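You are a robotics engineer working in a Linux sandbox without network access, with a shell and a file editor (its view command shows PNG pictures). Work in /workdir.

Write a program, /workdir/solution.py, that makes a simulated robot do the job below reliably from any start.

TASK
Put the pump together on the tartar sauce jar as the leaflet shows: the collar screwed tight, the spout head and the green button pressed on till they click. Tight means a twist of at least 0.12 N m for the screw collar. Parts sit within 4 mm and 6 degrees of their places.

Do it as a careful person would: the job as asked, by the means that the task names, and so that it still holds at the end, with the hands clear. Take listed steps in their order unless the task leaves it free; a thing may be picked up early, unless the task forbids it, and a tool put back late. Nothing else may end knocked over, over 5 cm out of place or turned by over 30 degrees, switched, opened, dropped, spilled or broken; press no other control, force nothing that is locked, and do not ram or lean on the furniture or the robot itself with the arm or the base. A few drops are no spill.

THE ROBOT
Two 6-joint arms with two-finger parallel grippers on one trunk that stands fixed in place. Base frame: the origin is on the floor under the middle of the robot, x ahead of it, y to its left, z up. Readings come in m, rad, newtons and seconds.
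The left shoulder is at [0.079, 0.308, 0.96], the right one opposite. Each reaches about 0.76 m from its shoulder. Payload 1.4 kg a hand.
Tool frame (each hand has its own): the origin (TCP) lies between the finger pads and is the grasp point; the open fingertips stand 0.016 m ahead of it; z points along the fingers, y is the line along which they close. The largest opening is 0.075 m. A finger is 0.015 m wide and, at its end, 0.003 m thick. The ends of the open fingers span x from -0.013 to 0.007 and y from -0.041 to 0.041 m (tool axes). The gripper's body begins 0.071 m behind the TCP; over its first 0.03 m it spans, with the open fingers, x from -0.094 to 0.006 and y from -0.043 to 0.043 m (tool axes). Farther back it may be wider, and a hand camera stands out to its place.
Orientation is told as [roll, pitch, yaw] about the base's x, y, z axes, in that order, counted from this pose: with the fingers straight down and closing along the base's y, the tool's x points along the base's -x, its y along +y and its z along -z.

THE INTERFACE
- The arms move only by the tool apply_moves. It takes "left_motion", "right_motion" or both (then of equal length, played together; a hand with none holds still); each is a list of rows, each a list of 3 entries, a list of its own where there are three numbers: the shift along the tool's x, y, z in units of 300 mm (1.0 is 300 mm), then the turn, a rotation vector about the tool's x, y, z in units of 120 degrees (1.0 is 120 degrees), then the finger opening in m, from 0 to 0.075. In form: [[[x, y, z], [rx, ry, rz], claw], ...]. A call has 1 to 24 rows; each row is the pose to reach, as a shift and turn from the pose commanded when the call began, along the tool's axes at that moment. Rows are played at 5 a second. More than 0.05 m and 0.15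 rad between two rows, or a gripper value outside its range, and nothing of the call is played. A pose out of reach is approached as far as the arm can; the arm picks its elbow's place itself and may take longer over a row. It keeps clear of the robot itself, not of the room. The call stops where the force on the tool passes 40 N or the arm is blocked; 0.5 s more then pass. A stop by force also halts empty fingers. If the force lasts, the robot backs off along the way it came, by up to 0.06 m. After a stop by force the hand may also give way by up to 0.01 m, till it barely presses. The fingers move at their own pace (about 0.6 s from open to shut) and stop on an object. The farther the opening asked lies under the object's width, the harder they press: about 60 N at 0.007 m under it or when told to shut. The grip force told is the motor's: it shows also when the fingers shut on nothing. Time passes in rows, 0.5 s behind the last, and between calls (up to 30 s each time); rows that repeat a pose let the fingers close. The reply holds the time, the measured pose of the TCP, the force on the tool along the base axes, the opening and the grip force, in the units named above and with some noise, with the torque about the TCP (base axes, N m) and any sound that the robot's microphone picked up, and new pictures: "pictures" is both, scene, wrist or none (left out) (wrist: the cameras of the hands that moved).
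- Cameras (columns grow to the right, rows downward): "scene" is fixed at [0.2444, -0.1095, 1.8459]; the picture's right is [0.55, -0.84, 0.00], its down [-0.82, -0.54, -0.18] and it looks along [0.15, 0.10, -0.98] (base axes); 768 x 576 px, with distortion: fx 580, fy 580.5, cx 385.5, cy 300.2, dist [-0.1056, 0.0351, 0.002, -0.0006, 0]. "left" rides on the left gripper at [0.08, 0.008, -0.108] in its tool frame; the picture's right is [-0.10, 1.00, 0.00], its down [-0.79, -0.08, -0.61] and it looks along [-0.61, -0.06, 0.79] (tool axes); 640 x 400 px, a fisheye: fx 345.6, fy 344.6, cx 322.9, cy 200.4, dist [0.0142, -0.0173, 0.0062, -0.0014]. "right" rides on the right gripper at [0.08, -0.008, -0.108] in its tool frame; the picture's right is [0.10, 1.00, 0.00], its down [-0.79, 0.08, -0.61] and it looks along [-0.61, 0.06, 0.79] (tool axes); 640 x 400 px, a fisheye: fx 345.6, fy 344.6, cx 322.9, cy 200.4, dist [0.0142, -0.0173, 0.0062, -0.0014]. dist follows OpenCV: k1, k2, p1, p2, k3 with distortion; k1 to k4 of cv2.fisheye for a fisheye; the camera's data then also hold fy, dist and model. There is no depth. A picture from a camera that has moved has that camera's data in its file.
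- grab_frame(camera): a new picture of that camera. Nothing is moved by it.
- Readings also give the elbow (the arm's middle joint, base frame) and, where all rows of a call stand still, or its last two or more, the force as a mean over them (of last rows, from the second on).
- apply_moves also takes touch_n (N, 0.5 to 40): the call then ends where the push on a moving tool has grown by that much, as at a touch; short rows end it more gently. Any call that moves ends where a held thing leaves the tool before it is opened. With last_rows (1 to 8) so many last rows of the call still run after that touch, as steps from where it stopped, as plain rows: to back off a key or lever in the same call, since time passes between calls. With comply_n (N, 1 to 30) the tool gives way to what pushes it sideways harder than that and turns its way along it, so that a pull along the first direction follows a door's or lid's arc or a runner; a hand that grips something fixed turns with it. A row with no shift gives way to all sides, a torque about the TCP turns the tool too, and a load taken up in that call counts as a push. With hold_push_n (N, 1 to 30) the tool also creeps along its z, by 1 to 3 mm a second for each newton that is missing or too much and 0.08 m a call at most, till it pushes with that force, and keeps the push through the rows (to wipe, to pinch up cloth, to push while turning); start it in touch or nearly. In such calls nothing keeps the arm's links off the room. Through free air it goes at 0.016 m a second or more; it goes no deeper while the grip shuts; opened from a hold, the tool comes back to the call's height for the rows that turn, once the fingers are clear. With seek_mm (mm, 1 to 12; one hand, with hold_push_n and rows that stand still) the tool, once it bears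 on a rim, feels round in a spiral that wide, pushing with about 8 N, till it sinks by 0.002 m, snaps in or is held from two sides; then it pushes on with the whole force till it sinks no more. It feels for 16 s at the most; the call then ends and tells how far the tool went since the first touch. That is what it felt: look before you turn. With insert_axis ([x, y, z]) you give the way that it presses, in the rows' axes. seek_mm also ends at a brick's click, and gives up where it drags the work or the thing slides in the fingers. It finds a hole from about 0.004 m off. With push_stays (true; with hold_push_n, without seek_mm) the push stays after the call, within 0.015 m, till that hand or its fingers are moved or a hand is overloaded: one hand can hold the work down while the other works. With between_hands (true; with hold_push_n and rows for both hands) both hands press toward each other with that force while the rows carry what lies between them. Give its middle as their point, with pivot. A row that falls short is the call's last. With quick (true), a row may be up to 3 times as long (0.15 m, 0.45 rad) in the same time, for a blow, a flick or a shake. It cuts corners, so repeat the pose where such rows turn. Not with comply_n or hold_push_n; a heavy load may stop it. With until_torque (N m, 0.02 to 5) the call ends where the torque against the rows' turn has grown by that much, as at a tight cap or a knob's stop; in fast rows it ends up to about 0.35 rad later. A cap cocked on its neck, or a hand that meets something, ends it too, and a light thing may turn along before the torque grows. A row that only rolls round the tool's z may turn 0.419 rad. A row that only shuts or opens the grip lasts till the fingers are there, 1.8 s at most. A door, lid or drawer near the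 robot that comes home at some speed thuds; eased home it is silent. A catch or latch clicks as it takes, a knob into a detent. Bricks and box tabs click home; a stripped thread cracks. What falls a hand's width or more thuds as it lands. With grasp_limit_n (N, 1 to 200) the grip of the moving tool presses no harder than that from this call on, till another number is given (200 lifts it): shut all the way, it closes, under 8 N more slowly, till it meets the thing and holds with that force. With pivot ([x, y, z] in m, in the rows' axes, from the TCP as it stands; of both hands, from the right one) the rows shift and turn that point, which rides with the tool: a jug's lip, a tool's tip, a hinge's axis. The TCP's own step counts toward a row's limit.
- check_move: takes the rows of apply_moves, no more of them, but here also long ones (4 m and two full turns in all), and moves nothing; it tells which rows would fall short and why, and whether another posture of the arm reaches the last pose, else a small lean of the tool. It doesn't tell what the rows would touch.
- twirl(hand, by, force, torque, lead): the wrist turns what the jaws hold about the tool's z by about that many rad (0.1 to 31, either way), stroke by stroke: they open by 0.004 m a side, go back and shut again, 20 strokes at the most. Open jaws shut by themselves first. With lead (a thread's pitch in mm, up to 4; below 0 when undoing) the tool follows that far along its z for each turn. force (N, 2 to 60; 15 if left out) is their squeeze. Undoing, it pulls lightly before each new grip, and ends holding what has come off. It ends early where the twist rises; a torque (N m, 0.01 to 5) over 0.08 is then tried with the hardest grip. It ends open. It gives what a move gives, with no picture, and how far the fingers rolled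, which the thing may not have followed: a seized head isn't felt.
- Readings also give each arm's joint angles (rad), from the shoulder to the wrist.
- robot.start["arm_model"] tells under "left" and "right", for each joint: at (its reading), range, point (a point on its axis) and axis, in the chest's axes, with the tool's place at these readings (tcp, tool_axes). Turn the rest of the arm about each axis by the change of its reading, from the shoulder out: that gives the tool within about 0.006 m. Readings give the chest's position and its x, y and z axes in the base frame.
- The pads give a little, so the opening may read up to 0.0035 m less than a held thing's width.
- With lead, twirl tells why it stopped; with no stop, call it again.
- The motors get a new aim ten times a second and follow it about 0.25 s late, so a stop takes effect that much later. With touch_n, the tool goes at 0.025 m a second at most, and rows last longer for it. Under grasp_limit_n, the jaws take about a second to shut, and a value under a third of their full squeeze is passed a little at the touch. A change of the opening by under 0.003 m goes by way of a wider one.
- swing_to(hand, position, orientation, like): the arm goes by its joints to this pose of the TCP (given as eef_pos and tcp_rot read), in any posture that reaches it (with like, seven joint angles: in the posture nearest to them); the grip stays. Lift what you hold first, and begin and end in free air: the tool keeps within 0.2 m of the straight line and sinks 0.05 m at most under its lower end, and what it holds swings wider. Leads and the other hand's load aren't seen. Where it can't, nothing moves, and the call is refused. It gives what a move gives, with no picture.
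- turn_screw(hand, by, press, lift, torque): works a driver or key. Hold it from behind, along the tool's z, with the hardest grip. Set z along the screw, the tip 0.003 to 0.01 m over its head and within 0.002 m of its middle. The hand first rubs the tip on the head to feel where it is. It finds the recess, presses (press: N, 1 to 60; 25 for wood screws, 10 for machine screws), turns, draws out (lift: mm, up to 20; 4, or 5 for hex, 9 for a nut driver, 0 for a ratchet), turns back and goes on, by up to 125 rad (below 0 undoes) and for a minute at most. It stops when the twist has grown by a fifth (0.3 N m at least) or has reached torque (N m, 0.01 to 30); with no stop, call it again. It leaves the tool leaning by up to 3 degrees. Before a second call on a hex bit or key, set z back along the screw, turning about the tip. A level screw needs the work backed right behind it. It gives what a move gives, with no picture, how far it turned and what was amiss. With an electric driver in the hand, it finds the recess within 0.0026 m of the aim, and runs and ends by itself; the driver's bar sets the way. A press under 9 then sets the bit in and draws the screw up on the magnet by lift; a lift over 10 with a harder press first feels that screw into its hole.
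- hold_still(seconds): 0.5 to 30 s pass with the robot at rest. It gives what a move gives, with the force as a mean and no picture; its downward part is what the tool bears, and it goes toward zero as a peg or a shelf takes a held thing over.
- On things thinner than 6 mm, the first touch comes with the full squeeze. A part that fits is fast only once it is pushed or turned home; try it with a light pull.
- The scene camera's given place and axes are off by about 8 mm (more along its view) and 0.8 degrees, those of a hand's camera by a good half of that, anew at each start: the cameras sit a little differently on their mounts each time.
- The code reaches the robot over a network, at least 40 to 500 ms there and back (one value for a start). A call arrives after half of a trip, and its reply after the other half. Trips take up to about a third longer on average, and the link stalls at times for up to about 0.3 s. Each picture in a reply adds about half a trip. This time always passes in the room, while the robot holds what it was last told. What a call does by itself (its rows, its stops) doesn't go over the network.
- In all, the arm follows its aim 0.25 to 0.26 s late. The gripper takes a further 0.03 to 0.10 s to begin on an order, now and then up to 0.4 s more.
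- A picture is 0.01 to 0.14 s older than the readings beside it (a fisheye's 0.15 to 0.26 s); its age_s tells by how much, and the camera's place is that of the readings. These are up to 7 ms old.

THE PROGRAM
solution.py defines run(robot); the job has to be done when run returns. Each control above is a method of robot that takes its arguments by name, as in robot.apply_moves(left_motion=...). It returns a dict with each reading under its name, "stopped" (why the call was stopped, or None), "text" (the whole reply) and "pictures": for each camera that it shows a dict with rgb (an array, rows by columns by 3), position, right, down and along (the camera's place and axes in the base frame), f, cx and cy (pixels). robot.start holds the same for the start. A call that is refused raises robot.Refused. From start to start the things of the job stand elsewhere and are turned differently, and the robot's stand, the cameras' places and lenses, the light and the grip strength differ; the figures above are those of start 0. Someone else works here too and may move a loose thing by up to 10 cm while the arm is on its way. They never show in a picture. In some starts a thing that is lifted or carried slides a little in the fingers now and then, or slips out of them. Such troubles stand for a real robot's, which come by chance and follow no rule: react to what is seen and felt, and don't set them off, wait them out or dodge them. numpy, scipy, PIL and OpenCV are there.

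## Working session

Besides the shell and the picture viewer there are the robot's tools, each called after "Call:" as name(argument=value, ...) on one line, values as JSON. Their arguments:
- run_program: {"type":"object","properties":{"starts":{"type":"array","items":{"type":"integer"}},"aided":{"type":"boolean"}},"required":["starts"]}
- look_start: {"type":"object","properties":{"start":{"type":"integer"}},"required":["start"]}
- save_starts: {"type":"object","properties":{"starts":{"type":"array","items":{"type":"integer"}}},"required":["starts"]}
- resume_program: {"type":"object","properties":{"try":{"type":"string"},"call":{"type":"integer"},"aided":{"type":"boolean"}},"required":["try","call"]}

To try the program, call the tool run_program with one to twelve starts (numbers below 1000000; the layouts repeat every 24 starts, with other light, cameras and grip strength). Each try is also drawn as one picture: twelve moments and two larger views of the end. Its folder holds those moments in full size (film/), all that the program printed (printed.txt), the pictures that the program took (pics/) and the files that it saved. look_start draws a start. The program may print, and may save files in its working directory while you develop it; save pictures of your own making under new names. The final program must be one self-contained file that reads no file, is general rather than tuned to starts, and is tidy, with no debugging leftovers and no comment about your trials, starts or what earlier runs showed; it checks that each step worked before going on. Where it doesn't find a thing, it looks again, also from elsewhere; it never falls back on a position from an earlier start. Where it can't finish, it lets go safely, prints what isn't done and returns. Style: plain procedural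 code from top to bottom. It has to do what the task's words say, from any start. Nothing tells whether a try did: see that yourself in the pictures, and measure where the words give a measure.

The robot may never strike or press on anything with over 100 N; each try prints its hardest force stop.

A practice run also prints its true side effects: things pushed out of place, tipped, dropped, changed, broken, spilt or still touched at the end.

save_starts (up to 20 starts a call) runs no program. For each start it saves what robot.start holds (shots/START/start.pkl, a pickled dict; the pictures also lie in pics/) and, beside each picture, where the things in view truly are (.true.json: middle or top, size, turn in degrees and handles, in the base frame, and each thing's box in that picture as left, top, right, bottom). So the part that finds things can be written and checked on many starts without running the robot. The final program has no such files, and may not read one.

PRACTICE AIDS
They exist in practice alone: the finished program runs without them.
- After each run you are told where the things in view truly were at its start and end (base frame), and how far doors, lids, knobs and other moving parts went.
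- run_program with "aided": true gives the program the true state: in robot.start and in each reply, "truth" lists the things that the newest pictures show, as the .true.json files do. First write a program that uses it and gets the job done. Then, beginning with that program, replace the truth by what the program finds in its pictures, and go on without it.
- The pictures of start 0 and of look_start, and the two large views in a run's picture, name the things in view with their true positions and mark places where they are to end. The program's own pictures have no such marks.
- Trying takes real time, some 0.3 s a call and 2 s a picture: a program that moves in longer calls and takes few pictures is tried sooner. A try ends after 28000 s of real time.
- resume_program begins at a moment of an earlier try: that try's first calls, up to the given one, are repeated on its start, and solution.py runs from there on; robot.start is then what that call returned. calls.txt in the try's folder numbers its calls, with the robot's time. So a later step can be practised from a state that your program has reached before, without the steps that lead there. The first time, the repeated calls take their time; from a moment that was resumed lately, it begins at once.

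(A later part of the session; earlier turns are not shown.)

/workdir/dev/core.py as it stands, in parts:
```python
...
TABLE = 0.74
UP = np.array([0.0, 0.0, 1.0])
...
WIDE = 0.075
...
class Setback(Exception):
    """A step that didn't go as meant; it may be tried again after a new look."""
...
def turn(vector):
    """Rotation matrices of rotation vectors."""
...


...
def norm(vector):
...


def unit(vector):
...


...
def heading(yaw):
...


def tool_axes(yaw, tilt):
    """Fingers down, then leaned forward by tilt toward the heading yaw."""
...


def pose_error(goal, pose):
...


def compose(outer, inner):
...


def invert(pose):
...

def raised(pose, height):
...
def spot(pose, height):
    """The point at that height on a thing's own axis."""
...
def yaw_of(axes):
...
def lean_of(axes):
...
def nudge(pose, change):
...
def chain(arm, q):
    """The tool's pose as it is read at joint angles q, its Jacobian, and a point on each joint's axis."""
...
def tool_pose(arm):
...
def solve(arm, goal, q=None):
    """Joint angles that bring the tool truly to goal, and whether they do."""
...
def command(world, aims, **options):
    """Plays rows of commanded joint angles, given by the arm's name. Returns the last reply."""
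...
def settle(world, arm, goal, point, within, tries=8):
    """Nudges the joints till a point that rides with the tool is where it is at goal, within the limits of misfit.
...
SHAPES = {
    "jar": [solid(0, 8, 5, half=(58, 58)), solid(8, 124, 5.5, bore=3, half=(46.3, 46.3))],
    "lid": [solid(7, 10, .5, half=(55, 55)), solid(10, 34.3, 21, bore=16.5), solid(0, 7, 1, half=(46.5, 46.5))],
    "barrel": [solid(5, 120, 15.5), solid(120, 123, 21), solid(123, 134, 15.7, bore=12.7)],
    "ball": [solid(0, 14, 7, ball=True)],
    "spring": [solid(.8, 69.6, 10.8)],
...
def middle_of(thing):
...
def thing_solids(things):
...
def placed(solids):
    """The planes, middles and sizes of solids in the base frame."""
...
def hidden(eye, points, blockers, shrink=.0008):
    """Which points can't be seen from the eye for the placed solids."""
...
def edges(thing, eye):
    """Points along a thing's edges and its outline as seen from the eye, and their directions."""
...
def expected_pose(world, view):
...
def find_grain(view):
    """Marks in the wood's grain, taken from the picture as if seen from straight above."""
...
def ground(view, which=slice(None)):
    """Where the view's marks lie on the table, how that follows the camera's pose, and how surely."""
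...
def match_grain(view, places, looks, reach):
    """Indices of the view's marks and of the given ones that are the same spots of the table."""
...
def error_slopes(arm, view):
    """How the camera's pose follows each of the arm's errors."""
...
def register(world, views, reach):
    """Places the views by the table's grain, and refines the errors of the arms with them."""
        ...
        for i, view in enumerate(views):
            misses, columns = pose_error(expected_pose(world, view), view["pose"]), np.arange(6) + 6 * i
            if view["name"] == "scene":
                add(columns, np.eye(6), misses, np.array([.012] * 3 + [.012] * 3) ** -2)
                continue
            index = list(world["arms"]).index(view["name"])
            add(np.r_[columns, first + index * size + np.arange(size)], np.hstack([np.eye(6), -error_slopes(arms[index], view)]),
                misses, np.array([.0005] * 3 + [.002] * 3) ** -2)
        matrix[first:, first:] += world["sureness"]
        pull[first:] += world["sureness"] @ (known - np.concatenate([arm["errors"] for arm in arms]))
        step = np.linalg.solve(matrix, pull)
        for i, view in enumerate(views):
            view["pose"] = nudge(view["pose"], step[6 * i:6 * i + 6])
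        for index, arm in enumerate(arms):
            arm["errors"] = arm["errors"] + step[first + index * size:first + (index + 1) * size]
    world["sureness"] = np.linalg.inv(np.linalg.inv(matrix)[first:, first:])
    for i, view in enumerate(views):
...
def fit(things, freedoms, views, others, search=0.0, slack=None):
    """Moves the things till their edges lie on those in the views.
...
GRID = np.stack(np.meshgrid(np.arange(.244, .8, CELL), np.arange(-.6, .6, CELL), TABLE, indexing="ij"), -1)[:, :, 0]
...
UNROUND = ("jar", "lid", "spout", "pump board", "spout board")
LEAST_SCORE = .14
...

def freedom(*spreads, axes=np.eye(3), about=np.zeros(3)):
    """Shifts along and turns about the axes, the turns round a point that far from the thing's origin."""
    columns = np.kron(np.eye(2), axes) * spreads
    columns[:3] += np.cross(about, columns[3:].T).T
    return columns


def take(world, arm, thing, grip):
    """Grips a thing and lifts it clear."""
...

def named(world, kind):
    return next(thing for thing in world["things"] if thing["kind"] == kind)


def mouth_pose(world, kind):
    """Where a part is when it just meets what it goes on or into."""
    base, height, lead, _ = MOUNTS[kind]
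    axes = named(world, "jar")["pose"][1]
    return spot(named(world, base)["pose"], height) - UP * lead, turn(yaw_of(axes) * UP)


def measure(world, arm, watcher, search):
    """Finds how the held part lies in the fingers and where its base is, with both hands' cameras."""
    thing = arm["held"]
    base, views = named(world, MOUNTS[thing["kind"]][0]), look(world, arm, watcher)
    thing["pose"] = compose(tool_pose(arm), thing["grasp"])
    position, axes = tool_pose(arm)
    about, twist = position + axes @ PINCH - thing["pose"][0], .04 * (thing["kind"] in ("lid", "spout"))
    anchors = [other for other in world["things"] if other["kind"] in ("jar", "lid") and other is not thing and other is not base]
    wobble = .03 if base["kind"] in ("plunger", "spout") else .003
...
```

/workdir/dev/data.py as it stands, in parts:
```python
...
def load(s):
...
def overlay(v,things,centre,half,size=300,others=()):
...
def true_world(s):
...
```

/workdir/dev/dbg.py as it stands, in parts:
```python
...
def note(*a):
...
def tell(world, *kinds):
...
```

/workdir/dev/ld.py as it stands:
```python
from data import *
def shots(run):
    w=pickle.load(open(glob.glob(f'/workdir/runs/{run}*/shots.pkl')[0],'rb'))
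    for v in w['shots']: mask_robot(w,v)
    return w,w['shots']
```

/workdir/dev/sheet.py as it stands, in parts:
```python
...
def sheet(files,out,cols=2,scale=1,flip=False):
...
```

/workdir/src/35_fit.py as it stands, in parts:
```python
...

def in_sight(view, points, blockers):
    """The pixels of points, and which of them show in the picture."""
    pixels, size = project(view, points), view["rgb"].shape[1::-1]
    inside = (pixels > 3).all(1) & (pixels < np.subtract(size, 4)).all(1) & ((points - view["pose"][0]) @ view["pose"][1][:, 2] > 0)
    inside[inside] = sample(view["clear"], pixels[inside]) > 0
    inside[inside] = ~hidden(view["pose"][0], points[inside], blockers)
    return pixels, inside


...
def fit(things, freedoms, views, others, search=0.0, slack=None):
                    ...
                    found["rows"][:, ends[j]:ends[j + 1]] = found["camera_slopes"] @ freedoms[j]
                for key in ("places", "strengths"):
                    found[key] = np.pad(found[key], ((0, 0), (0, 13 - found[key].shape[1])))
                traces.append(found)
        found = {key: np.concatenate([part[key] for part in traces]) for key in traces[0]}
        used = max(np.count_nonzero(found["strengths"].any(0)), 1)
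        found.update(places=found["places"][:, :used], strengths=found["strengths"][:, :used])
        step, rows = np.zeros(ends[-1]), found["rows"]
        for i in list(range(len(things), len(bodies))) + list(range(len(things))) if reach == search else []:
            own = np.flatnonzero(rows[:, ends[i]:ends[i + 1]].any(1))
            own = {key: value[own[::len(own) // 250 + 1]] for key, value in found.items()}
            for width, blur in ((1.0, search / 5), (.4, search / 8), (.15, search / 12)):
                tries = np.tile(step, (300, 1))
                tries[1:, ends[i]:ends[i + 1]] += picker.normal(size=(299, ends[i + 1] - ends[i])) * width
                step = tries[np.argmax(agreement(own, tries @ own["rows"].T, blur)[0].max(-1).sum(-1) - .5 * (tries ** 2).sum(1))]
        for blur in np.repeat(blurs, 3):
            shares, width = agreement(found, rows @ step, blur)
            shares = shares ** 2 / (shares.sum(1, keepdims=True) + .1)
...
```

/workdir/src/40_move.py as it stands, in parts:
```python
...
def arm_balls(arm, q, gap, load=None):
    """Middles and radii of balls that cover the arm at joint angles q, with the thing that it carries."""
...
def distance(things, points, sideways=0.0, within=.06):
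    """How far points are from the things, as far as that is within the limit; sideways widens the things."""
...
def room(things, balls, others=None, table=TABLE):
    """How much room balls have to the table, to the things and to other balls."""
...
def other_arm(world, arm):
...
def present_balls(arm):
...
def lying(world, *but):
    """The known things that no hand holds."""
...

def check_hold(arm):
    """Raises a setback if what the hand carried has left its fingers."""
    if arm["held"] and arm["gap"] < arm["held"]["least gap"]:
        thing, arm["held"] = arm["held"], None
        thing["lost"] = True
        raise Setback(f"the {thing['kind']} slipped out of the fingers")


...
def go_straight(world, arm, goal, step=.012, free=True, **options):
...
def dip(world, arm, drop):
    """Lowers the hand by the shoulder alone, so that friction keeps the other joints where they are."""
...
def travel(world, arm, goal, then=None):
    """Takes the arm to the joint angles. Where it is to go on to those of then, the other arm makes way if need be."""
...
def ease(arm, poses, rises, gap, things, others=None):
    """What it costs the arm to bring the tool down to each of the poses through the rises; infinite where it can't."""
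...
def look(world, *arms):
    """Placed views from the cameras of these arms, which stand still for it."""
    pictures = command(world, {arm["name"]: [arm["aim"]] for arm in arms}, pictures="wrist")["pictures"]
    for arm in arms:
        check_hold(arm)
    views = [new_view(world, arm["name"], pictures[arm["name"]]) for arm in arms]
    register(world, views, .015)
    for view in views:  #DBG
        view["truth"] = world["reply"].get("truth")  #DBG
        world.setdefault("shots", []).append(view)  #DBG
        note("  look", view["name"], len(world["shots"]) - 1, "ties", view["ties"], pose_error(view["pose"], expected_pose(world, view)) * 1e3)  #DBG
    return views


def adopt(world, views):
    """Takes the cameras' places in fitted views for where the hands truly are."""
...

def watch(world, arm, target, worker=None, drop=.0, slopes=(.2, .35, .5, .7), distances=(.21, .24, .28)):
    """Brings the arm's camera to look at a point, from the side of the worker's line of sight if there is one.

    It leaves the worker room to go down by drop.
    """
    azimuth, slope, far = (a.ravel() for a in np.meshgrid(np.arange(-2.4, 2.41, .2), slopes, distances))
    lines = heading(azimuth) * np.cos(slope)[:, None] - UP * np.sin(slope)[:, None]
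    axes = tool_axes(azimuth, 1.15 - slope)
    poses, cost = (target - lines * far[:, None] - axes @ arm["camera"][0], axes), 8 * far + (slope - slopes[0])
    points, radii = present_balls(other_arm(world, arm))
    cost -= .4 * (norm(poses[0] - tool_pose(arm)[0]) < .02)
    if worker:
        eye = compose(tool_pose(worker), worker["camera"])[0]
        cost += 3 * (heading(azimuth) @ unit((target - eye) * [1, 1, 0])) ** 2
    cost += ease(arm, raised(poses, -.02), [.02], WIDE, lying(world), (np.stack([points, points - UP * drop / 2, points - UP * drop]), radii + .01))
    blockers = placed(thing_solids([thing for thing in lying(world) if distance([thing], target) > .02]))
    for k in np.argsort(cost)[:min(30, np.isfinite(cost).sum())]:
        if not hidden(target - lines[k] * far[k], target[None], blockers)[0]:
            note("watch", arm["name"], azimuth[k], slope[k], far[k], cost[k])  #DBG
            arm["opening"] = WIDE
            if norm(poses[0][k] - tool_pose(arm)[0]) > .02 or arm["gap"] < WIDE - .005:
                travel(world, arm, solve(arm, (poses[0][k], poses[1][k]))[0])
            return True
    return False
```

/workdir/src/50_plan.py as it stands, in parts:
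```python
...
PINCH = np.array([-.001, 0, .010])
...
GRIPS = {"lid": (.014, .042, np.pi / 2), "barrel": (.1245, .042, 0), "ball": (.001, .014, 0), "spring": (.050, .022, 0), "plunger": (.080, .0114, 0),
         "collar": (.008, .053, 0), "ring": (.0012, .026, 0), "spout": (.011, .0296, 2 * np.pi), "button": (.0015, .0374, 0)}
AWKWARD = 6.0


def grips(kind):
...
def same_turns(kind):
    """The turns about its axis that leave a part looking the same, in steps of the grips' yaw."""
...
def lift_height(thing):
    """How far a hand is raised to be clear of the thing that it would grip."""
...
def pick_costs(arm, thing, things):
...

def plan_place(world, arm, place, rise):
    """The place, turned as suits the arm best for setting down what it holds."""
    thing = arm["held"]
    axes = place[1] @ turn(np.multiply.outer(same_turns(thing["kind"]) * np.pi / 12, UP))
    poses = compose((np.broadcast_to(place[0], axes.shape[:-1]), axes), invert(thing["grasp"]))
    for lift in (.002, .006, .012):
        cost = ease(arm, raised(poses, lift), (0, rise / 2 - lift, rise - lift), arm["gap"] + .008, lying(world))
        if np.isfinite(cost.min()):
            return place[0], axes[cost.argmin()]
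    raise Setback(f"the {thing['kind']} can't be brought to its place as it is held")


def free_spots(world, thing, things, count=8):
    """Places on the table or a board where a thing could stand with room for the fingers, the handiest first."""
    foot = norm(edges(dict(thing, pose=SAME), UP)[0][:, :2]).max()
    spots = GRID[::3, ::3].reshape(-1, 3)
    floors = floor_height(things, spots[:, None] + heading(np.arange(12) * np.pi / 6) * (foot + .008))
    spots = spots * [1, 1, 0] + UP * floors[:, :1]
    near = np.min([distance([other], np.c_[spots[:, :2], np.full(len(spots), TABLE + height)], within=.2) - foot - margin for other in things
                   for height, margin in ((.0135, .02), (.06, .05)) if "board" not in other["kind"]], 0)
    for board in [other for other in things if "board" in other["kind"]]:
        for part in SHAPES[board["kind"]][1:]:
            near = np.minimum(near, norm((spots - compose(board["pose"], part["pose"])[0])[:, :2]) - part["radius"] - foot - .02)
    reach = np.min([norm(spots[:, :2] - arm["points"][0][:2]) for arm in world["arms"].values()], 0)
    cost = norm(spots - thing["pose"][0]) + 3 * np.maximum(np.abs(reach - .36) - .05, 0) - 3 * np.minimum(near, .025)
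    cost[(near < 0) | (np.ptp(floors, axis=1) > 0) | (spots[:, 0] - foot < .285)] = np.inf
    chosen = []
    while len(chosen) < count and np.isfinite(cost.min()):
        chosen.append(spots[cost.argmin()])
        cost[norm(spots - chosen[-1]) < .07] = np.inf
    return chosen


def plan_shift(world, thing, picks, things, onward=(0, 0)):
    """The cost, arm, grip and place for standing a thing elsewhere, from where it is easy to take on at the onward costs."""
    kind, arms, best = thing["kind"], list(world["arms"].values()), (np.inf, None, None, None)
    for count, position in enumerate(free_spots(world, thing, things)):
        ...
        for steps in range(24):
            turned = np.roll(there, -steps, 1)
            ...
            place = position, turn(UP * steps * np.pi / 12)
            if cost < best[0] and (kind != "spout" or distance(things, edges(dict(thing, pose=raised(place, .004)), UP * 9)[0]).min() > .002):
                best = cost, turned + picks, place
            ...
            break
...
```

```bash
cd /workdir/dev; cat > b1.py <<'EOF'
from ld import *
w,S=shots('014');print(len(S))
v=S[24];T=[t for t in v['truth'] if 'ball' in t['name']];print(T)
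ball=named(w,'ball');print(ball['pose'][0])
W=true_world(22)[2];tb=[t for t in W if t['kind']=='ball'][0];print(tb['pose'][0])
ims=[overlay(v,[tb],middle_of(tb),40,400),overlay(v,[],middle_of(tb),40,400),cv2.resize(v['rgb'][::-1,::-1,::-1],(640,400))[:,120:520]]
w2=pickle.load(open('/workdir/runs/010_start1/shots.pkl','rb'))
print(type(w2), len(w2))
S2=w2['shots'] if isinstance(w2,dict) else w2[1] if isinstance(w2,tuple) else w2
for v in S2: print(v.get('tag'),v['name'],v['pose'][0])
sheet(ims,'/workdir/pics/s.png',3)
EOF
timeout 100 python3 b1.py
```

```text
Traceback (most recent call last):
  File "/workdir/dev/b1.py", line 2, in <module>
    w,S=shots('014');print(len(S))
        ~~~~~^^^^^^^
  File "/workdir/dev/ld.py", line 4, in shots
    for v in w['shots']: mask_robot(w,v)
                         ~~~~~~~~~~^^^^^
  File "/workdir/dev/core.py", line 579, in mask_robot
    pose = true_pose(arm, q)
  File "/workdir/dev/core.py", line 164, in true_pose
    position, axes = compose(chain(arm, q + bend(arm, q, play))[0], tool_seat(arm))
                                                                    ~~~~~~~~~^^^^^
  File "/workdir/dev/core.py", line 160, in tool_seat
    return compose((arm["errors"][:3], turn(arm["errors"][3:6])), arm["fix"])
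                                                                  ~~~^^^^^^^
KeyError: 'fix'
```

```bash
cd /workdir/dev; sed -i "s/    for v in w\['shots'\]: mask_robot/    for a in w['arms'].values(): a.setdefault('fix',SAME)\n    for v in w['shots']: mask_robot/" ld.py; timeout 100 python3 b1.py
```

```text
25
[{'name': 'valve ball', 'centre': [0.287, 0.233, 0.747], 'size': [0.014, 0.014, 0.014], 'yaw': -161.0, 'tilt': 0, 'foot_top_z': [0.74, 0.754]}]
[0.29 0.23 0.75]
[0.29 0.23 0.74]
<class 'dict'> 5
pre left [0.29 0.16 1.02]
grip left [0.29 0.16 0.97]
barrel left [0.3  0.15 1.12]
barrel right [ 0.26 -0.08  1.04]
barrel right [ 0.26 -0.08  0.96]
barrel right [ 0.26 -0.08  0.96]
pre left [0.47 0.28 0.92]
grip left [0.47 0.28 0.88]
lid left [0.3  0.14 1.07]
lid right [ 0.25 -0.08  1.02]
lid right [ 0.26 -0.08  0.94]
lid right [ 0.26 -0.08  0.94]
pre right [ 0.35 -0.33  0.93]
grip right [ 0.35 -0.33  0.89]
collar right [ 0.29 -0.14  1.08]
collar left [0.26 0.09 1.02]
collar left [0.26 0.08 0.95]
collar left [0.26 0.08 0.95]
pre right [ 0.32 -0.48  0.93]
grip right [ 0.32 -0.48  0.88]
spout right [ 0.29 -0.14  1.08]
spout left [0.25 0.08 1.03]
spout left [0.25 0.08 0.95]
spout left [0.25 0.08 0.95]
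pre right [ 0.43 -0.17  0.93]
grip right [ 0.43 -0.18  0.92]
button right [ 0.43 -0.18  0.98]
button left [0.39 0.01 0.93]
button left [0.39 0.02 0.84]
button left [0.39 0.02 0.84]
pre right [ 0.43 -0.29  1.07]
```

View /workdir/pics/s.png

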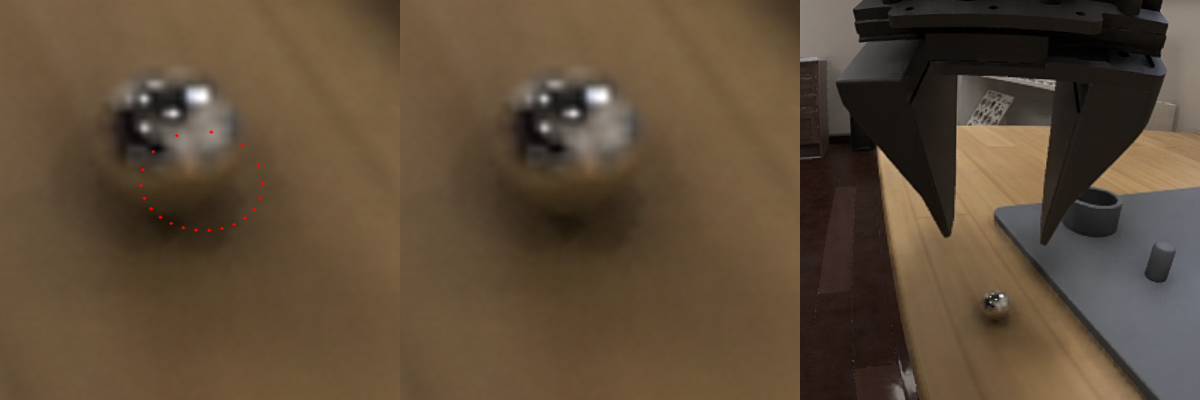

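```bash
cd /workdir/dev; cat > b1.py <<'EOF'
from ld import *
np.set_printoptions(precision=4)
w,S=shots('014')
v=S[24]
W=true_world(22)[2];tb=[t for t in W if t['kind']=='ball'][0];print(tb['pose'][0],named(w,'ball')['pose'][0])
for t in W: print(t['kind'],t['pose'][0],t['centre'],t.get('score'))
pb=[t for t in W if t['kind']=='pump board'][0]
ims=[overlay(v,[tb,pb],middle_of(tb)+[0.03,0,0.02],200,800)]
sheet(ims,'/workdir/pics/s.png',1)
print(v['q'])
EOF
timeout 100 python3 b1.py; cat mkworld.py
```

```text
[0.2865 0.2309 0.7402] [0.2862 0.2316 0.7463]
# a calibrated world with things placed from the truth and refined in the survey's views
from data import *
import sys
for s in map(int,sys.argv[1:]):
  w,views,T=load(s);V=views[:16]
  A=[];B=[]
  for t in T:
    if t['kind'] in('jar','pump board','spout board','lid') and t['tilt']<1:
        u=dict(t);fit([u],[freedom(.006,.006,.0003,.001,.001,.02)],V,[o for o in T if o is not t],.014);A.append(t['pose'][0]);B.append(u['pose'][0])
  A=np.array(A);B=np.array(B);c=A.mean(0);a=np.cross(A-c,B-B.mean(0))[:,2].sum()/((A-c)[:,:2]**2).sum();d=(B.mean(0)-c)*[1,1,0]
  G=(c+d-turn(a*UP)@c,turn(a*UP));out=[]
  for t in T: t['pose']=compose(G,t['pose']);t['centre']=compose(G,(t['centre'],np.eye(3)))[0]
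  for t in T:
    k=t['kind'];tl=np.radians(t['tilt']);b=t['pose'];best=None
    mid={'spout':np.array([-.038,0,.0193]),'lid':UP*.0175,'barrel':UP*.067,'spring':UP*.035,'collar':UP*.0155,'ring':UP*.0055,'button':UP*.008}.get(k)
    for az in (np.arange(12)*np.pi/6 if tl>.03 else [0]):
        u=dict(t)
        if tl>.03 or k=='spout': R=turn(heading(np.array(az))*tl)@b[1];u['pose']=(t['centre']-R@mid,R)
        fit([u],[freedom(.001,.001,.0005+.001*(tl>.03),.002+.2*tl,.002+.2*tl,.02,about=np.zeros(3) if mid is None else u['pose'][1]@mid)],V,[o for o in T if o is not t],0)
        if best is None or u['score']>best['score']: best=u
    t['pose']=best['pose'];out.append('%s %.2f'%(k[:6],best['score'])+(' t%d/%d'%(t['tilt'],np.degrees(lean_of(t['pose'][1]))) if tl>.03 else '')+(' %s'%np.round((t['pose'][0]-b[0])*1e3,1) if k=='ball' else ''))
  print(s,np.round(d[:2]*1e3,1),round(a*1e3),*out,flush=True)
  w['things']=[dict(kind=t['kind'],pose=t['pose']) for t in T];w['n']=11;w['gauge']=G
  pickle.dump(w,open(RUNS[s]+'/world.pkl','wb'))Traceback (most recent call last):
  File "/workdir/dev/b1.py", line 6, in <module>
    for t in W: print(t['kind'],t['pose'][0],t['centre'],t.get('score'))
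                                             ~^^^^^^^^^^
KeyError: 'centre'
```

```bash
cd /workdir/dev; sed -i "/^for t in W: print/d" b1.py; timeout 100 python3 b1.py
```

```text
[0.2865 0.2309 0.7402] [0.2862 0.2316 0.7463]
[1.1895 1.0449 0.996  0.5489 1.6096 0.0693]
```

View /workdir/pics/s.png

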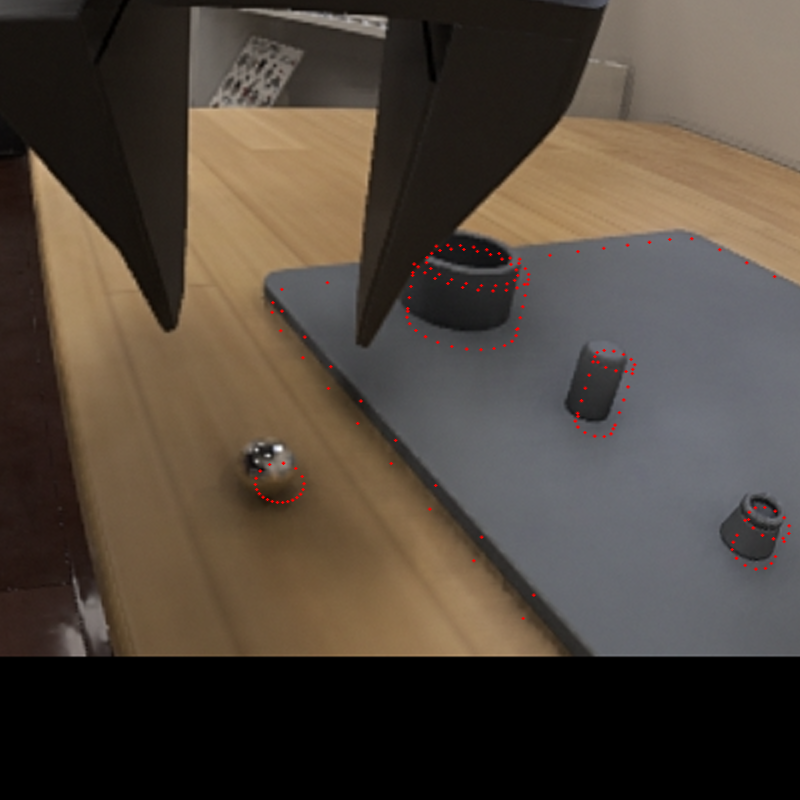

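```bash
cd /workdir/dev; cat > b2.py <<'EOF'
from ld import *
np.set_printoptions(precision=2)
w,S=shots('014')
C=np.linalg.inv(w['sureness'])
for i in (0,2,9,24):
    v=S[i];arm=w['arms'][v['name']];k=list(w['arms']).index(v['name'])*27;sl=error_slopes(arm,v)
    print(i,v['q'],np.sqrt(np.diag(sl@C[k:k+27,k:k+27]@sl.T))*1e3)
w0,views,T=true_world(22)
print(np.array([x['q'] for x in views[:16] if x['name']=='right']))
v=S[24];find_grain(v);print(len(v['marks']))
for reach in (.015,.03,.06): print(reach,len(match_grain(v,w['marks'],w['looks'],reach)[0]))
for u in views: find_grain(u)
for i,u in enumerate(views): print(i,len(u['marks']),[len(match_grain(v,ground(u)[0],u['looks'],r)[0]) for r in (.015,.04)],end='; ')
im=np.full((700,1300,3),255,np.uint8)
px=lambda p:(int(650-p[1]*1000),int(700-(p[0]-.22)*1000))
for u in views[:16]:
    for p in ground(u)[0]: cv2.circle(im,px(p),1,(200,200,200),-1)
for p in w['marks']: cv2.circle(im,px(p),2,(0,0,0),-1)
for p in ground(v)[0]: cv2.circle(im,px(p),2,(0,0,255),-1)
cv2.imwrite('/workdir/pics/s.png',im)
EOF
timeout 200 python3 b2.py
```

```text
0 [ 0.03  0.8   1.29  0.66  1.49 -0.21] [0.51 0.47 0.33 0.78 1.03 0.88]
2 [ 0.43 -0.19  2.44 -0.04  1.28 -0.2 ] [1.96 1.58 1.11 1.59 2.55 2.  ]
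9 [0.44 0.72 1.18 0.5  1.62 0.02] [0.47 0.45 0.44 0.82 1.14 0.96]
24 [1.19 1.04 1.   0.55 1.61 0.07] [1.14 1.51 0.67 2.   1.56 1.79]
[[ 0.33  0.78  0.69  1.23  1.61 -0.15]
 [ 0.35  0.62  1.03  1.36  1.37 -0.63]
 [ 0.6   0.43  1.47  1.44  1.69  0.02]
 [-0.01  0.72  0.91  1.26  1.59  0.1 ]
 [-0.37  0.24  1.61  1.28  1.25 -1.06]
 [-0.25  0.24  1.79  1.44  1.46  0.07]
 [-0.24  0.61  1.07  1.31  1.73 -0.41]
 [-0.42  0.1   1.62  1.37  1.56 -0.32]]
72
0.015 0
0.03 0
0.06 0
0 847 [0, 0]; 1 841 [0, 0]; 2 882 [0, 0]; 3 871 [0, 0]; 4 799 [0, 0]; 5 898 [0, 0]; 6 893 [0, 0]; 7 962 [0, 0]; 8 916 [0, 0]; 9 863 [0, 0]; 10 926 [0, 0]; 11 849 [0, 0]; 12 822 [0, 0]; 13 907 [0, 0]; 14 851 [0, 0]; 15 880 [0, 0]; 16 838 [0, 0]; 
```

View /workdir/pics/s.png

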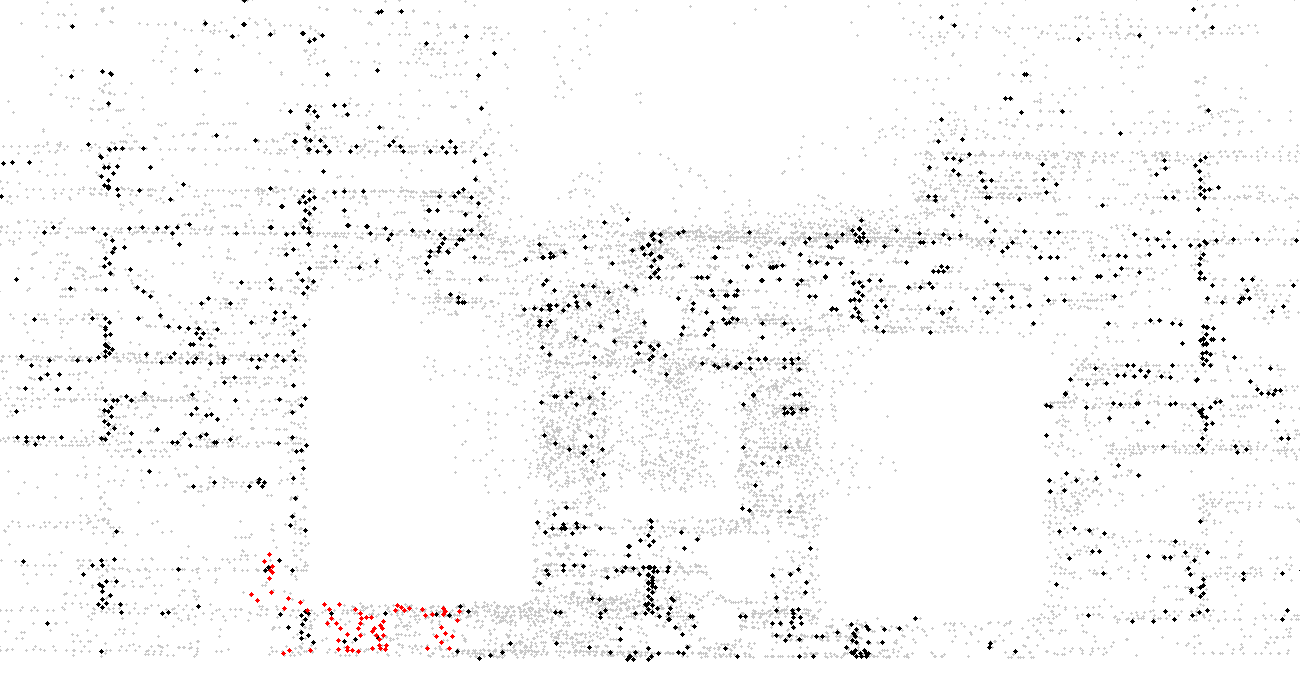

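```bash
cd /workdir/dev; cat > b3.py <<'EOF'
from ld import *
import time
np.set_printoptions(precision=1)
w,S=shots('014')
w0,views,T=true_world(22)
for i in (0,9,24):
    v=S[i];arm=w0['arms'][v['name']]
    e=expected_pose(w0,v);print(i,'registered-survey model',pose_error(v['pose'],e)*1e3)
    v['pose']=e
    A=[dict(t) for t in T if norm(middle_of(t)-e[0])<.45 and t['kind'] not in('ball',) and (i==0 or t['kind']!='lid') and (i<10 or t['kind']!='barrel')]
    t0=time.time()
    fit(A,[freedom(0,0,0,0,0,0)[:,:0] for _ in A],[v],[],.01,[freedom(.004,.004,.004,.012,.012,.012)])
    d=pose_error(v['pose'],e);J=error_slopes(arm,v)[:,6:12]
    print('   fitted',d*1e3,'joints',np.linalg.solve(J,d)*1e3,[(t['kind'],round(t['score'],2),int(t['seen'])) for t in A if t['seen']],time.time()-t0)
print(w0['arms']['right']['errors']*1e3)
tb=[t for t in T if t['kind']=='ball'][0]
sheet([overlay(v,A+[tb],middle_of(tb)+[0.03,0,0.02],200,800)],'/workdir/pics/s.png',1)
EOF
timeout 200 python3 b3.py; cat fitcal.py | head -30
```

```text
0 registered-survey model [ 0.9  0.   0.3 -0.3 -1.2  0.7]
   fitted [0.9 0.1 1.2 0.3 1.7 0.6] joints [ -0.4   3.8 -11.2   9.1   0.3   0.1] [('jar', np.float64(0.32), 27), ('lid', np.float64(0.49), 122), ('barrel', np.float64(0.31), 120), ('ring', np.float64(0.44), 20), ('pump board', np.float64(0.39), 16)] 0.240325927734375
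9 registered-survey model [ 1.2  0.   0.6  2.6 -3.4 -1.7]
   fitted [  0.6   1.   -1.  -11.6 -12.1   0.4] joints [ -3.8 -12.6  24.4 -27.7  -6.3   1.1] [('jar', np.float64(0.02), 37), ('barrel', np.float64(0.32), 88), ('plunger', np.float64(0.16), 23), ('spout board', np.float64(0.13), 5)] 0.23090839385986328
24 registered-survey model [ 0.1 -0.2 -0.1  0.   0.1 -0.6]
   fitted [  2.1  -3.   -4.3 -12.9  -9.9   2.8] joints [ -2.4   3.   13.4  -8.5   9.2 -11.7] [('pump board', np.float64(0.36), 163)] 0.18816733360290527
[ -0.4  -0.4  -2.7   0.2  -5.4 -20.4  -8.3  -4.9   0.9   7.6  -7.3  -1.3   0.  -12.1 -26.6 -88.4 -40.6  -0.    3.7   0.7  -0.    0.8   1.8   2.1   0.5  -0.6  -0.8]
import sys,pickle; sys.path.insert(0,'dev')
from kin import *
from scipy.optimize import least_squares
np.set_printoptions(suppress=True,precision=2,linewidth=170)
for run in ['005_start1','005_start25','005_start12']:
  o=pickle.load(open(f'runs/{run}/sfm.pkl','rb')); st,_=pickle.load(open(f'runs/{run}/log.pkl','rb'))
  for h in ('left','right'):
    A=Arm(st,h); V=[v for v in o if v['h']==h and v['sd'][:3].max()<0.002]
    for v in V:
        v['J'],v['ax'],v['pt']=A.fk(v['q'],True)[2:]
        tau=v['J'][2]; v['tau']=tau; v['s']=np.tanh((v['qc']-v['q'])/0.005)
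    def res(x,mode):
        r=[]
        for v in V:
            dq=x[6:12]*(mode>0)+x[12:18]*v['tau']*(mode>1)+x[18:24]*v['s']*(mode>2)
            d=v['J']@dq; d[:3]+=v['Rt']@x[:3]+x[24:27]*(mode>0); d[3:]+=v['Rt']@x[3:6]
            dR=v['R']@v['R0'].T; tcp=v['c']+dR@(v['p']-v['c0'])
            r.append(np.r_[(tcp-v['p']-d[:3])*1e3,np.degrees(lg(dR)-d[3:])*4])
        return np.r_[np.concatenate(r),x[:6]*10,x[6:12]*50,x[12:18]*10,x[18:24]*50,x[24:]*[1000,1000,1000]]
    for mode in range(4):
        s=least_squares(res,np.zeros(27),args=(mode,)); r=s.fun[:-27].reshape(-1,6); x=s.x
        print(run,h,mode,'rms mm',r[:,:3].std(0),'deg',r[:,3:].std(0)/4,*(['tool',x[:3]*1e3,np.degrees(x[3:6])] if mode<2 else []),*([x[6*mode:6*mode+6]*1e3] if mode else []))
```

```bash
cd /workdir; cat > src/60_act.py <<'EOF'
# ---------------------------------------------------------------- taking and setting down

def set_fingers(world, arm, opening, **options):
    arm["opening"] = opening
    return command(world, {arm["name"]: [arm["aim"]] * 2}, **options)


def lose(thing, words):
    thing["lost"] = True
    raise Setback(words)


def view_slack(views):
    """How far off the views may be: little where the table's grain holds them."""
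    return [freedom(*[.0006] * 3, *[.002] * 3) * (1 if view["ties"] >= 20 else 4) for view in views]


def grasp_freedom(arm):
    """How a held part may have shifted and turned between the pads."""
    thing, (position, axes) = arm["held"], tool_pose(arm)
    return freedom(.003, .001, .003, .015, .06, .06 if thing["kind"] in UNROUND else .015, axes=axes, about=position + axes @ PINCH - thing["pose"][0])


def sight(world, arm, thing, looseness):
    """Fits a thing to a new view from the hand, and the view to the things round it."""
    views, others = look(world, arm), lying(world, thing)
    near = [norm(middle_of(other) - thing["pose"][0]) < .35 and other["kind"] not in ("leaflet", "ball") and not other.get("lost") for other in others]
    anchors = [dict(other) for other, close in zip(others, near) if close and views[0]["ties"] < 40]
    before = thing["pose"], views[0]["pose"]  #DBG
    fit([thing] + anchors, [looseness] + [np.zeros((6, 0))] * len(anchors), views, [other for other, close in zip(others, near) if not close or not anchors],
        .008, view_slack(views))
    adopt(world, views)
    note("sight", thing["kind"], arm["name"], "score", thing["score"], thing["seen"], "moved", pose_error(thing["pose"], before[0]) * 1e3, "view", pose_error(views[0]["pose"], before[1]) * 1e3, [(t["kind"], round(float(t["score"]), 2), int(t["seen"])) for t in anchors if t["seen"] > 5])  #DBG
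    views[0]["fitted"] = [dict(t) for t in world["things"]]  #DBG
    tell(world, thing["kind"])  #DBG


def over(arm, goal, drop):
    """The tool's pose from which a dip by drop ends at goal."""
    way = chain(arm, arm["q"])[1][:, 1]
    return nudge(goal, way * drop / way[2])


def hover(world, arm, goal, rise):
    low = solve(arm, goal)[0]
    travel(world, arm, solve(arm, raised(goal, rise), low)[0], low)


def draw_up(world, arm, least):
    """Raises the hand by at least so much, and on till it and what it holds are clear."""
    rises, (position, axes) = np.arange(least, .18, .01), tool_pose(arm)
    q, reached = solve(arm, (position + rises[:, None] * UP, np.tile(axes, (len(rises), 1, 1))), np.tile(arm["q"], (len(rises), 1)))
    clear = room(lying(world), arm_balls(arm, q, arm["gap"], arm["held"])) > .003
    go_straight(world, arm, raised((position, axes), rises[(clear | ~reached).argmax()]), .006, free=False)


def reach_for(world, arm, thing, grip, opening):
    """Brings the open fingers round a thing, after a look whether it is still there."""
    kind, before = thing["kind"], thing["pose"]
    arm["opening"], shift, lean = opening, .004 if kind == "ball" else .0015, .03 if lean_of(before[1]) > .03 else .003
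    hover(world, arm, compose(before, grip), lift_height(thing))
    sight(world, arm, thing, freedom(shift, shift, lean / 30, lean, lean, .02 * (kind in UNROUND), about=middle_of(thing) - before[0]))
    if thing["score"] < LEAST_SCORE or norm(thing["pose"][0] - before[0]) > 3 * shift + .001:
        lose(thing, f"the {kind} isn't where it was")
    goal = compose(thing["pose"], grip)
    go_straight(world, arm, over(arm, goal, .008), .008)
    if GRIPS.get(kind, [1])[0] < .002:
        settle(world, arm, over(arm, goal, .006), PINCH, (.002, .003, .04, .08), 4)
        dip(world, arm, tool_pose(arm)[0][2] - goal[0][2] + .003)
    else:
        settle(world, arm, raised(goal, .001), PINCH, (.002, .002, .04, .05), 4)
    note("reached", kind, pose_error(tool_pose(arm), goal) * 1e3, "F", arm["force"])  #DBG


def take(world, arm, thing, grip):
    """Grips a part and lifts it clear."""
    kind, (height, width, _) = thing["kind"], GRIPS[thing["kind"]]
    roomy = room(lying(world, thing), arm_balls(arm, solve(arm, raised(compose(thing["pose"], grip), .003))[0], width + .026)) > 0
    opening = min(width + (.024 if roomy else .014), WIDE)
    reach_for(world, arm, thing, grip, opening)
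    set_fingers(world, arm, 0, grasp_limit_n=30)
    note("gripped", kind, arm["gap"], pose_error(tool_pose(arm), compose(thing["pose"], grip)) * 1e3, "F", arm["force"])  #DBG
    if not .65 * width < arm["gap"] < width + .003:
        set_fingers(world, arm, opening)
        lose(thing, f"the fingers missed the {kind}")
    position, axes = compose(invert(tool_pose(arm)), thing["pose"])
    middle, axes = spot((position, axes), height + .007) * [1, 0, 1], turn(np.cross(axes[:, 2], unit(axes[:, 2] * [1, 0, 1]))) @ axes
    arm["held"] = thing
    thing.update({"grasp": (middle - axes[:, 2] * (height + .007), axes), "least gap": min(arm["gap"], .03 if kind == "barrel" else 1) - .004})
    go_straight(world, arm, raised(tool_pose(arm), .015), .004, free=False)
    draw_up(world, arm, lift_height(thing) - .015)


def hold_pose(arm, place):
    """The tool's pose that brings what it holds to the place."""
    return compose(place, invert(arm["held"]["grasp"]))


def let_go(world, arm):
    """Opens the fingers a little and draws the hand up."""
    thing, arm["held"] = arm["held"], None
    set_fingers(world, arm, min(arm["gap"] + .016, WIDE))
    draw_up(world, arm, lift_height(thing))


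def set_down(world, arm, place):
    """Stands what the hand holds at the place."""
    thing = arm["held"]
    place = plan_place(world, arm, place, .04)
    hover(world, arm, hold_pose(arm, place), .04)
    sight(world, arm, thing, grasp_freedom(arm) * (thing["kind"] != "ball"))
    thing["grasp"] = compose(invert(tool_pose(arm)), thing["pose"])
    goal = hold_pose(arm, place)
    go_straight(world, arm, over(arm, goal, .009), .008)
    settle(world, arm, over(arm, goal, .006), thing["grasp"][0], (.004, .003, .025, .1), 4)
    dip(world, arm, thing["pose"][0][2] - place[0][2] + .003)
    note("set down", thing["kind"], pose_error(thing["pose"], place) * 1e3, arm["force"])  #DBG
    thing["pose"] = np.r_[thing["pose"][0][:2], place[0][2]], turn(yaw_of(thing["pose"][1]) * UP)
    let_go(world, arm)


def put_aside(world, arm):
    """Stands what the hand holds at the nearest free spot that it can reach."""
    thing = arm["held"]
    for position in free_spots(world, thing, lying(world), 20):
        for yaw in (0, 1.5, 3, 4.5) if thing["kind"] == "spout" else (0,):
            place = position, turn((yaw_of(thing["pose"][1]) + yaw) * UP)
            if fits_in(thing, place, lying(world)) and best_turn(world, arm, place, .04) is not None:
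                return set_down(world, arm, place)
    raise Setback(f"no place to put the {thing['kind']} down")

EOF
cat > src/65_jar.py <<'EOF'
# ---------------------------------------------------------------- bringing the jar within reach

def pump(world):
    """The jar and what sits on it."""
    return [thing for thing in world["things"] if thing["kind"] == "jar" or thing.get("seated")]


def outline(jar, positions):
    """Points round the jar's foot, with the jar at each of the positions."""
    return positions[..., None, :] + (SHAPES["jar"][0]["points"][:48] + UP * .004) @ jar["pose"][1].T


def in_the_way(jar, goals, things, margin):
    """For each goal, which of the things the jar would come too near to on its way there."""
    ways = np.linspace(jar["pose"][0], goals, 9, axis=1)
    gone, found = norm(ways - jar["pose"][0]), []
    for thing in things:
        far = np.min([distance([thing], outline(jar, ways) * [1, 1, 0] + UP * height, within=.04) for height in (TABLE + .004, middle_of(thing)[2])], (0, 3))
        inside = distance([dict(jar, pose=(np.zeros(3), jar["pose"][1]))], middle_of(thing) - ways) < 0
        found.append((inside | (far < np.minimum(far[:, :1] - .002 + .12 * gone, margin))).any(1))
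    return np.array(found).T


def jar_goal(world, jar):
    """The place between the boards that is best for working on the jar, counting the parts that have to make way."""
    goals = np.vstack([jar["pose"][0], GRID[24:70:3, 100:200:3].reshape(-1, 3)])
    near, far = np.sort([norm(goals[:, :2] - arm["points"][0][:2]) for arm in world["arms"].values()], 0)
    cost = 60 * np.maximum(near - JAR_REACH, 0) + 20 * np.maximum(far - .52, 0) + 3 * norm(goals - goals[0]) + (norm(goals - goals[0]) > 0)
    kept = np.argsort(cost)[:250]
    things = [thing for thing in lying(world, jar) if thing["kind"] != "leaflet"]
    weights = [20 if "board" in thing["kind"] else 1.2 if thing["kind"] in ("ball", "spring", "lid") else .7 for thing in things]
    cost = cost[kept] + sum(in_the_way(jar, goals[kept], things, margin) @ weights * share for margin, share in ((.012, .9), (.025, .1)))
    note("jar goal", goals[kept[cost.argmin()]], "from", goals[0], cost.min(), near[kept[cost.argmin()]], far[kept[cost.argmin()]])  #DBG
    return goals[kept[cost.argmin()]]


def clear_way(world, jar, goal):
    """Stands the parts elsewhere that lie in the jar's way or lean on it."""
    ghosts = [dict(jar, pose=(position, jar["pose"][1])) for position in np.linspace(jar["pose"][0], goal, 4)[1:]]
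    for _ in range(10):
        parts = [thing for thing in lying(world, jar) if thing["kind"] in GRIPS]
        parts = [thing for thing, blocks in zip(parts, in_the_way(jar, goal[None], parts, .012)[0])
                 if blocks or lean_of(thing["pose"][1]) > .4 and distance([jar], edges(thing, UP)[0]).min() < .004]
        if not parts:
            return
        picks = [[pick_costs(arm, thing, lying(world, thing)) for arm in world["arms"].values()] for thing in parts]
        thing, picks = min(zip(parts, picks), key=lambda pair: np.min(pair[1]))
        cost, arm, grip, place = plan_shift(world, thing, picks, lying(world, thing) + ghosts)
        if arm is None:
            raise Setback(f"the {thing['kind']} can't be taken out of the jar's way")
        note("CLEAR", thing["kind"], cost, thing["pose"][0], place[0])  #DBG
        take(world, arm, thing, grip)
        set_down(world, arm, place)


def wall_grips():
    """The tool's poses in the jar's own frame at which it pinches the middle of a wall, above the sauce."""
    yaw, tilt, side = (a.ravel() for a in np.meshgrid(np.arange(4) * np.pi / 2, np.radians([10, 20, 30, 38, 46, 54]), [-1, 1]))
    axes = tool_axes(yaw, tilt)
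    return heading(yaw + side * np.pi / 2) * .0505 + UP * (.105 + .006 * np.cos(tilt) + .007 * np.sin(tilt))[:, None] - axes @ PINCH, axes


def drag(world, jar, goal):
    """Draws the jar over the table by one of its walls."""
    arms, things, grips = list(world["arms"].values()), lying(world, jar), wall_grips()
    costs = sum(np.array([ease(arm, compose((position, jar["pose"][1]), grips), (0, .045), .03, things + [dict(jar, pose=(position - UP * .03, jar["pose"][1]))])
                          for arm in arms]) for position in np.linspace(jar["pose"][0], goal, 3))
    if not np.isfinite(costs.min()):
        raise Setback("the jar is out of reach")
    index, k = np.unravel_index(costs.argmin(), costs.shape)
    arm = arms[index]
    note("DRAG", arm["name"], k, costs.min(1), jar["pose"][0], goal)  #DBG
    reach_for(world, arm, jar, (grips[0][k], grips[1][k]), .03)
    set_fingers(world, arm, 0, grasp_limit_n=60)
    start = tool_pose(arm)
    grasp, end, pull = compose(invert(start), jar["pose"]), start[0] + goal - jar["pose"][0], np.zeros(6)
    for _ in range(20):
        rest = end - tool_pose(arm)[0]
        if norm(rest[:2]) < .008 or arm["gap"] < .0005:
            break
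        step = rest * min(1, .03 / norm(rest))
        q = solve(arm, (tool_pose(arm)[0] + step * [1, 1, 0] + rest * UP, start[1]), arm["q"])[0]
        stopped = command(world, {arm["name"]: list(np.linspace(arm["aim"], q + pull, 5)[1:])})["stopped"]
        pull = .9 * (arm["aim"] - arm["q"])
        note("  drag", rest * 1e3, pose_error(tool_pose(arm), (end, start[1])) * 1e3, "F", arm["force"], arm["gap"])  #DBG
        if stopped or norm(arm["force"][:2]) > 28:
            break
    command(world, {arm["name"]: list(np.linspace(arm["aim"], arm["q"], 4)[1:])})
    position, axes = compose(tool_pose(arm), grasp)
    jar["pose"] = np.r_[position[:2], TABLE], turn(yaw_of(axes) * UP)
    set_fingers(world, arm, .03)
    go_straight(world, arm, raised(tool_pose(arm), .05), .008, free=False)
    sight(world, arm, jar, freedom(.005, .005, .0003, .001, .001, .06))
    if jar["score"] < LEAST_SCORE:
        lose(jar, "the jar isn't where it was drawn to")


def bring_jar(world):
    """Has the jar stand free where both arms can work on it."""
    for _ in range(3):
        jar = locate(world, "jar")
        goal = jar_goal(world, jar)
        clear_way(world, jar, goal)
        if norm(goal - jar["pose"][0]) < .015:
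            return
        drag(world, jar, goal)

EOF
python3 - <<'EOF'
s=open('/workdir/src/50_plan.py').read()
old=s[s.index("def plan_place("):s.index("def free_spots(")]
new='''def best_turn(world, arm, place, rise):
    """The place, turned as suits the arm best for setting down what it holds; None if no turn will do."""
    thing = arm["held"]
    axes = place[1] @ turn(np.multiply.outer(same_turns(thing["kind"]) * np.pi / 12, UP))
    poses = compose((np.broadcast_to(place[0], axes.shape[:-1]), axes), invert(thing["grasp"]))
    for lift in (.002, .006, .012):
        cost = ease(arm, raised(poses, lift), (0, rise / 2 - lift, rise - lift), arm["gap"] + .008, lying(world))
        if np.isfinite(cost.min()):
            return place[0], axes[cost.argmin()]


def plan_place(world, arm, place, rise):
    place = best_turn(world, arm, place, rise)
    if place is None:
        raise Setback(f"the {arm['held']['kind']} can't be brought to its place as it is held")
    return place


def fits_in(thing, place, things):
    return distance(things, edges(dict(thing, pose=raised(place, .004)), UP * 9)[0]).min() > .002


'''
s=s.replace(old,new)
s=s.replace('''(kind != "spout" or distance(things, edges(dict(thing, pose=raised(place, .004)), UP * 9)[0]).min() > .002)''','''fits_in(thing, place, things)''')
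s=s.replace("AWKWARD = 6.0\n","AWKWARD = 6.0\nJAR_REACH = .45\n")
open('/workdir/src/50_plan.py','w').write(s)
s=open('/workdir/src/35_fit.py').read()
s=s.replace('''def in_sight(view''','''def freedom(*spreads, axes=np.eye(3), about=np.zeros(3)):
    """Shifts along and turns about the axes, the turns round a point that far from the thing's origin."""
    columns = np.kron(np.eye(2), axes) * spreads
    columns[:3] += np.cross(about, columns[3:].T).T
    return columns


def in_sight(view''',1)
s=s.replace('''        for i in list(range(len(things), len(bodies))) + list(range(len(things))) if reach == search else []:
''','''        for i in [i for i in [*range(len(things), len(bodies)), *range(len(things))] if reach == search and freedoms[i].any()]:
''')
open('/workdir/src/35_fit.py','w').write(s)
s=open('/workdir/src/40_move.py').read()
s=s.replace('''def check_hold(arm):
    """Raises a setback if what the hand carried has left its fingers."""
    if arm["held"] and arm["gap"] < arm["held"]["least gap"]:
        thing, arm["held"] = arm["held"], None
        thing["lost"] = True
        raise Setback(f"the {thing['kind']} slipped out of the fingers")
''','''def named(world, kind):
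    return next(thing for thing in world["things"] if thing["kind"] == kind)


def forget(world, *things):
    world["things"] = [thing for thing in world["things"] if not any(thing is other for other in things)]


def lose(thing, words):
    thing["lost"] = True
    raise Setback(words)


def check_hold(arm):
    """Raises a setback if what the hand carried has left its fingers."""
    if arm["held"] and arm["gap"] < arm["held"]["least gap"]:
        thing, arm["held"] = arm["held"], None
        lose(thing, f"the {thing['kind']} slipped out of the fingers")
''')
old=s[s.index("def watch("):]
new='''def watch(world, arm, target, facing=None, drop=.0, slopes=(.2, .35, .5, .7), distances=(.21, .24, .28)):
    """Brings the arm's camera to look at a point, toward the heading facing or else across the other camera's line of sight.

    It leaves the other hand room to go down by drop.
    """
    azimuth, slope, far = (a.ravel() for a in np.meshgrid(np.arange(-2.4, 2.41, .2), slopes, distances))
    lines, other = heading(azimuth) * np.cos(slope)[:, None] - UP * np.sin(slope)[:, None], other_arm(world, arm)
    axes = tool_axes(azimuth, 1.15 - slope)
    poses, cost = (target - lines * far[:, None] - axes @ arm["camera"][0], axes), 8 * far + np.abs(slope - slopes[0])
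    points, radii = present_balls(other)
    cost -= .4 * (norm(poses[0] - tool_pose(arm)[0]) < .02)
    if facing is None:
        cost += 3 * (heading(azimuth) @ unit((target - compose(tool_pose(other), other["camera"])[0]) * [1, 1, 0])) ** 2
    else:
        cost -= 4 * np.cos(azimuth - facing)
    cost += ease(arm, raised(poses, -.02), [.02], WIDE, lying(world), (np.stack([points, points - UP * drop / 2, points - UP * drop]), radii + .01))
    blockers = placed(thing_solids([thing for thing in lying(world) if distance([thing], target) > .02]))
    for k in np.argsort(cost)[:min(30, np.isfinite(cost).sum())]:
        if not hidden(target - lines[k] * far[k], target[None], blockers)[0]:
            note("watch", arm["name"], azimuth[k], slope[k], far[k], cost[k])  #DBG
            arm["opening"] = WIDE
            if norm(poses[0][k] - tool_pose(arm)[0]) > .02 or arm["gap"] < WIDE - .005:
                travel(world, arm, solve(arm, (poses[0][k], poses[1][k]))[0])
            return True
    return False

'''
s=s.replace(old,new)
s=s.replace('''    register(world, views, .015)
''','''    expected = [expected_pose(world, view) for view in views]  #DBG
    register(world, views, .015)
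''').replace('''    for view in views:  #DBG
        view["truth"]''','''    for view, was in zip(views, expected):  #DBG
        view["truth"]''').replace('''pose_error(view["pose"], expected_pose(world, view)) * 1e3)  #DBG''','''pose_error(view["pose"], was) * 1e3, "t", view["t"])  #DBG''')
open('/workdir/src/40_move.py','w').write(s)
s=open('/workdir/src/60_act.py').read()
s=s.replace('''def lose(thing, words):
    thing["lost"] = True
    raise Setback(words)


''','')
open('/workdir/src/60_act.py','w').write(s)
EOF
```

```text
(no output)
```

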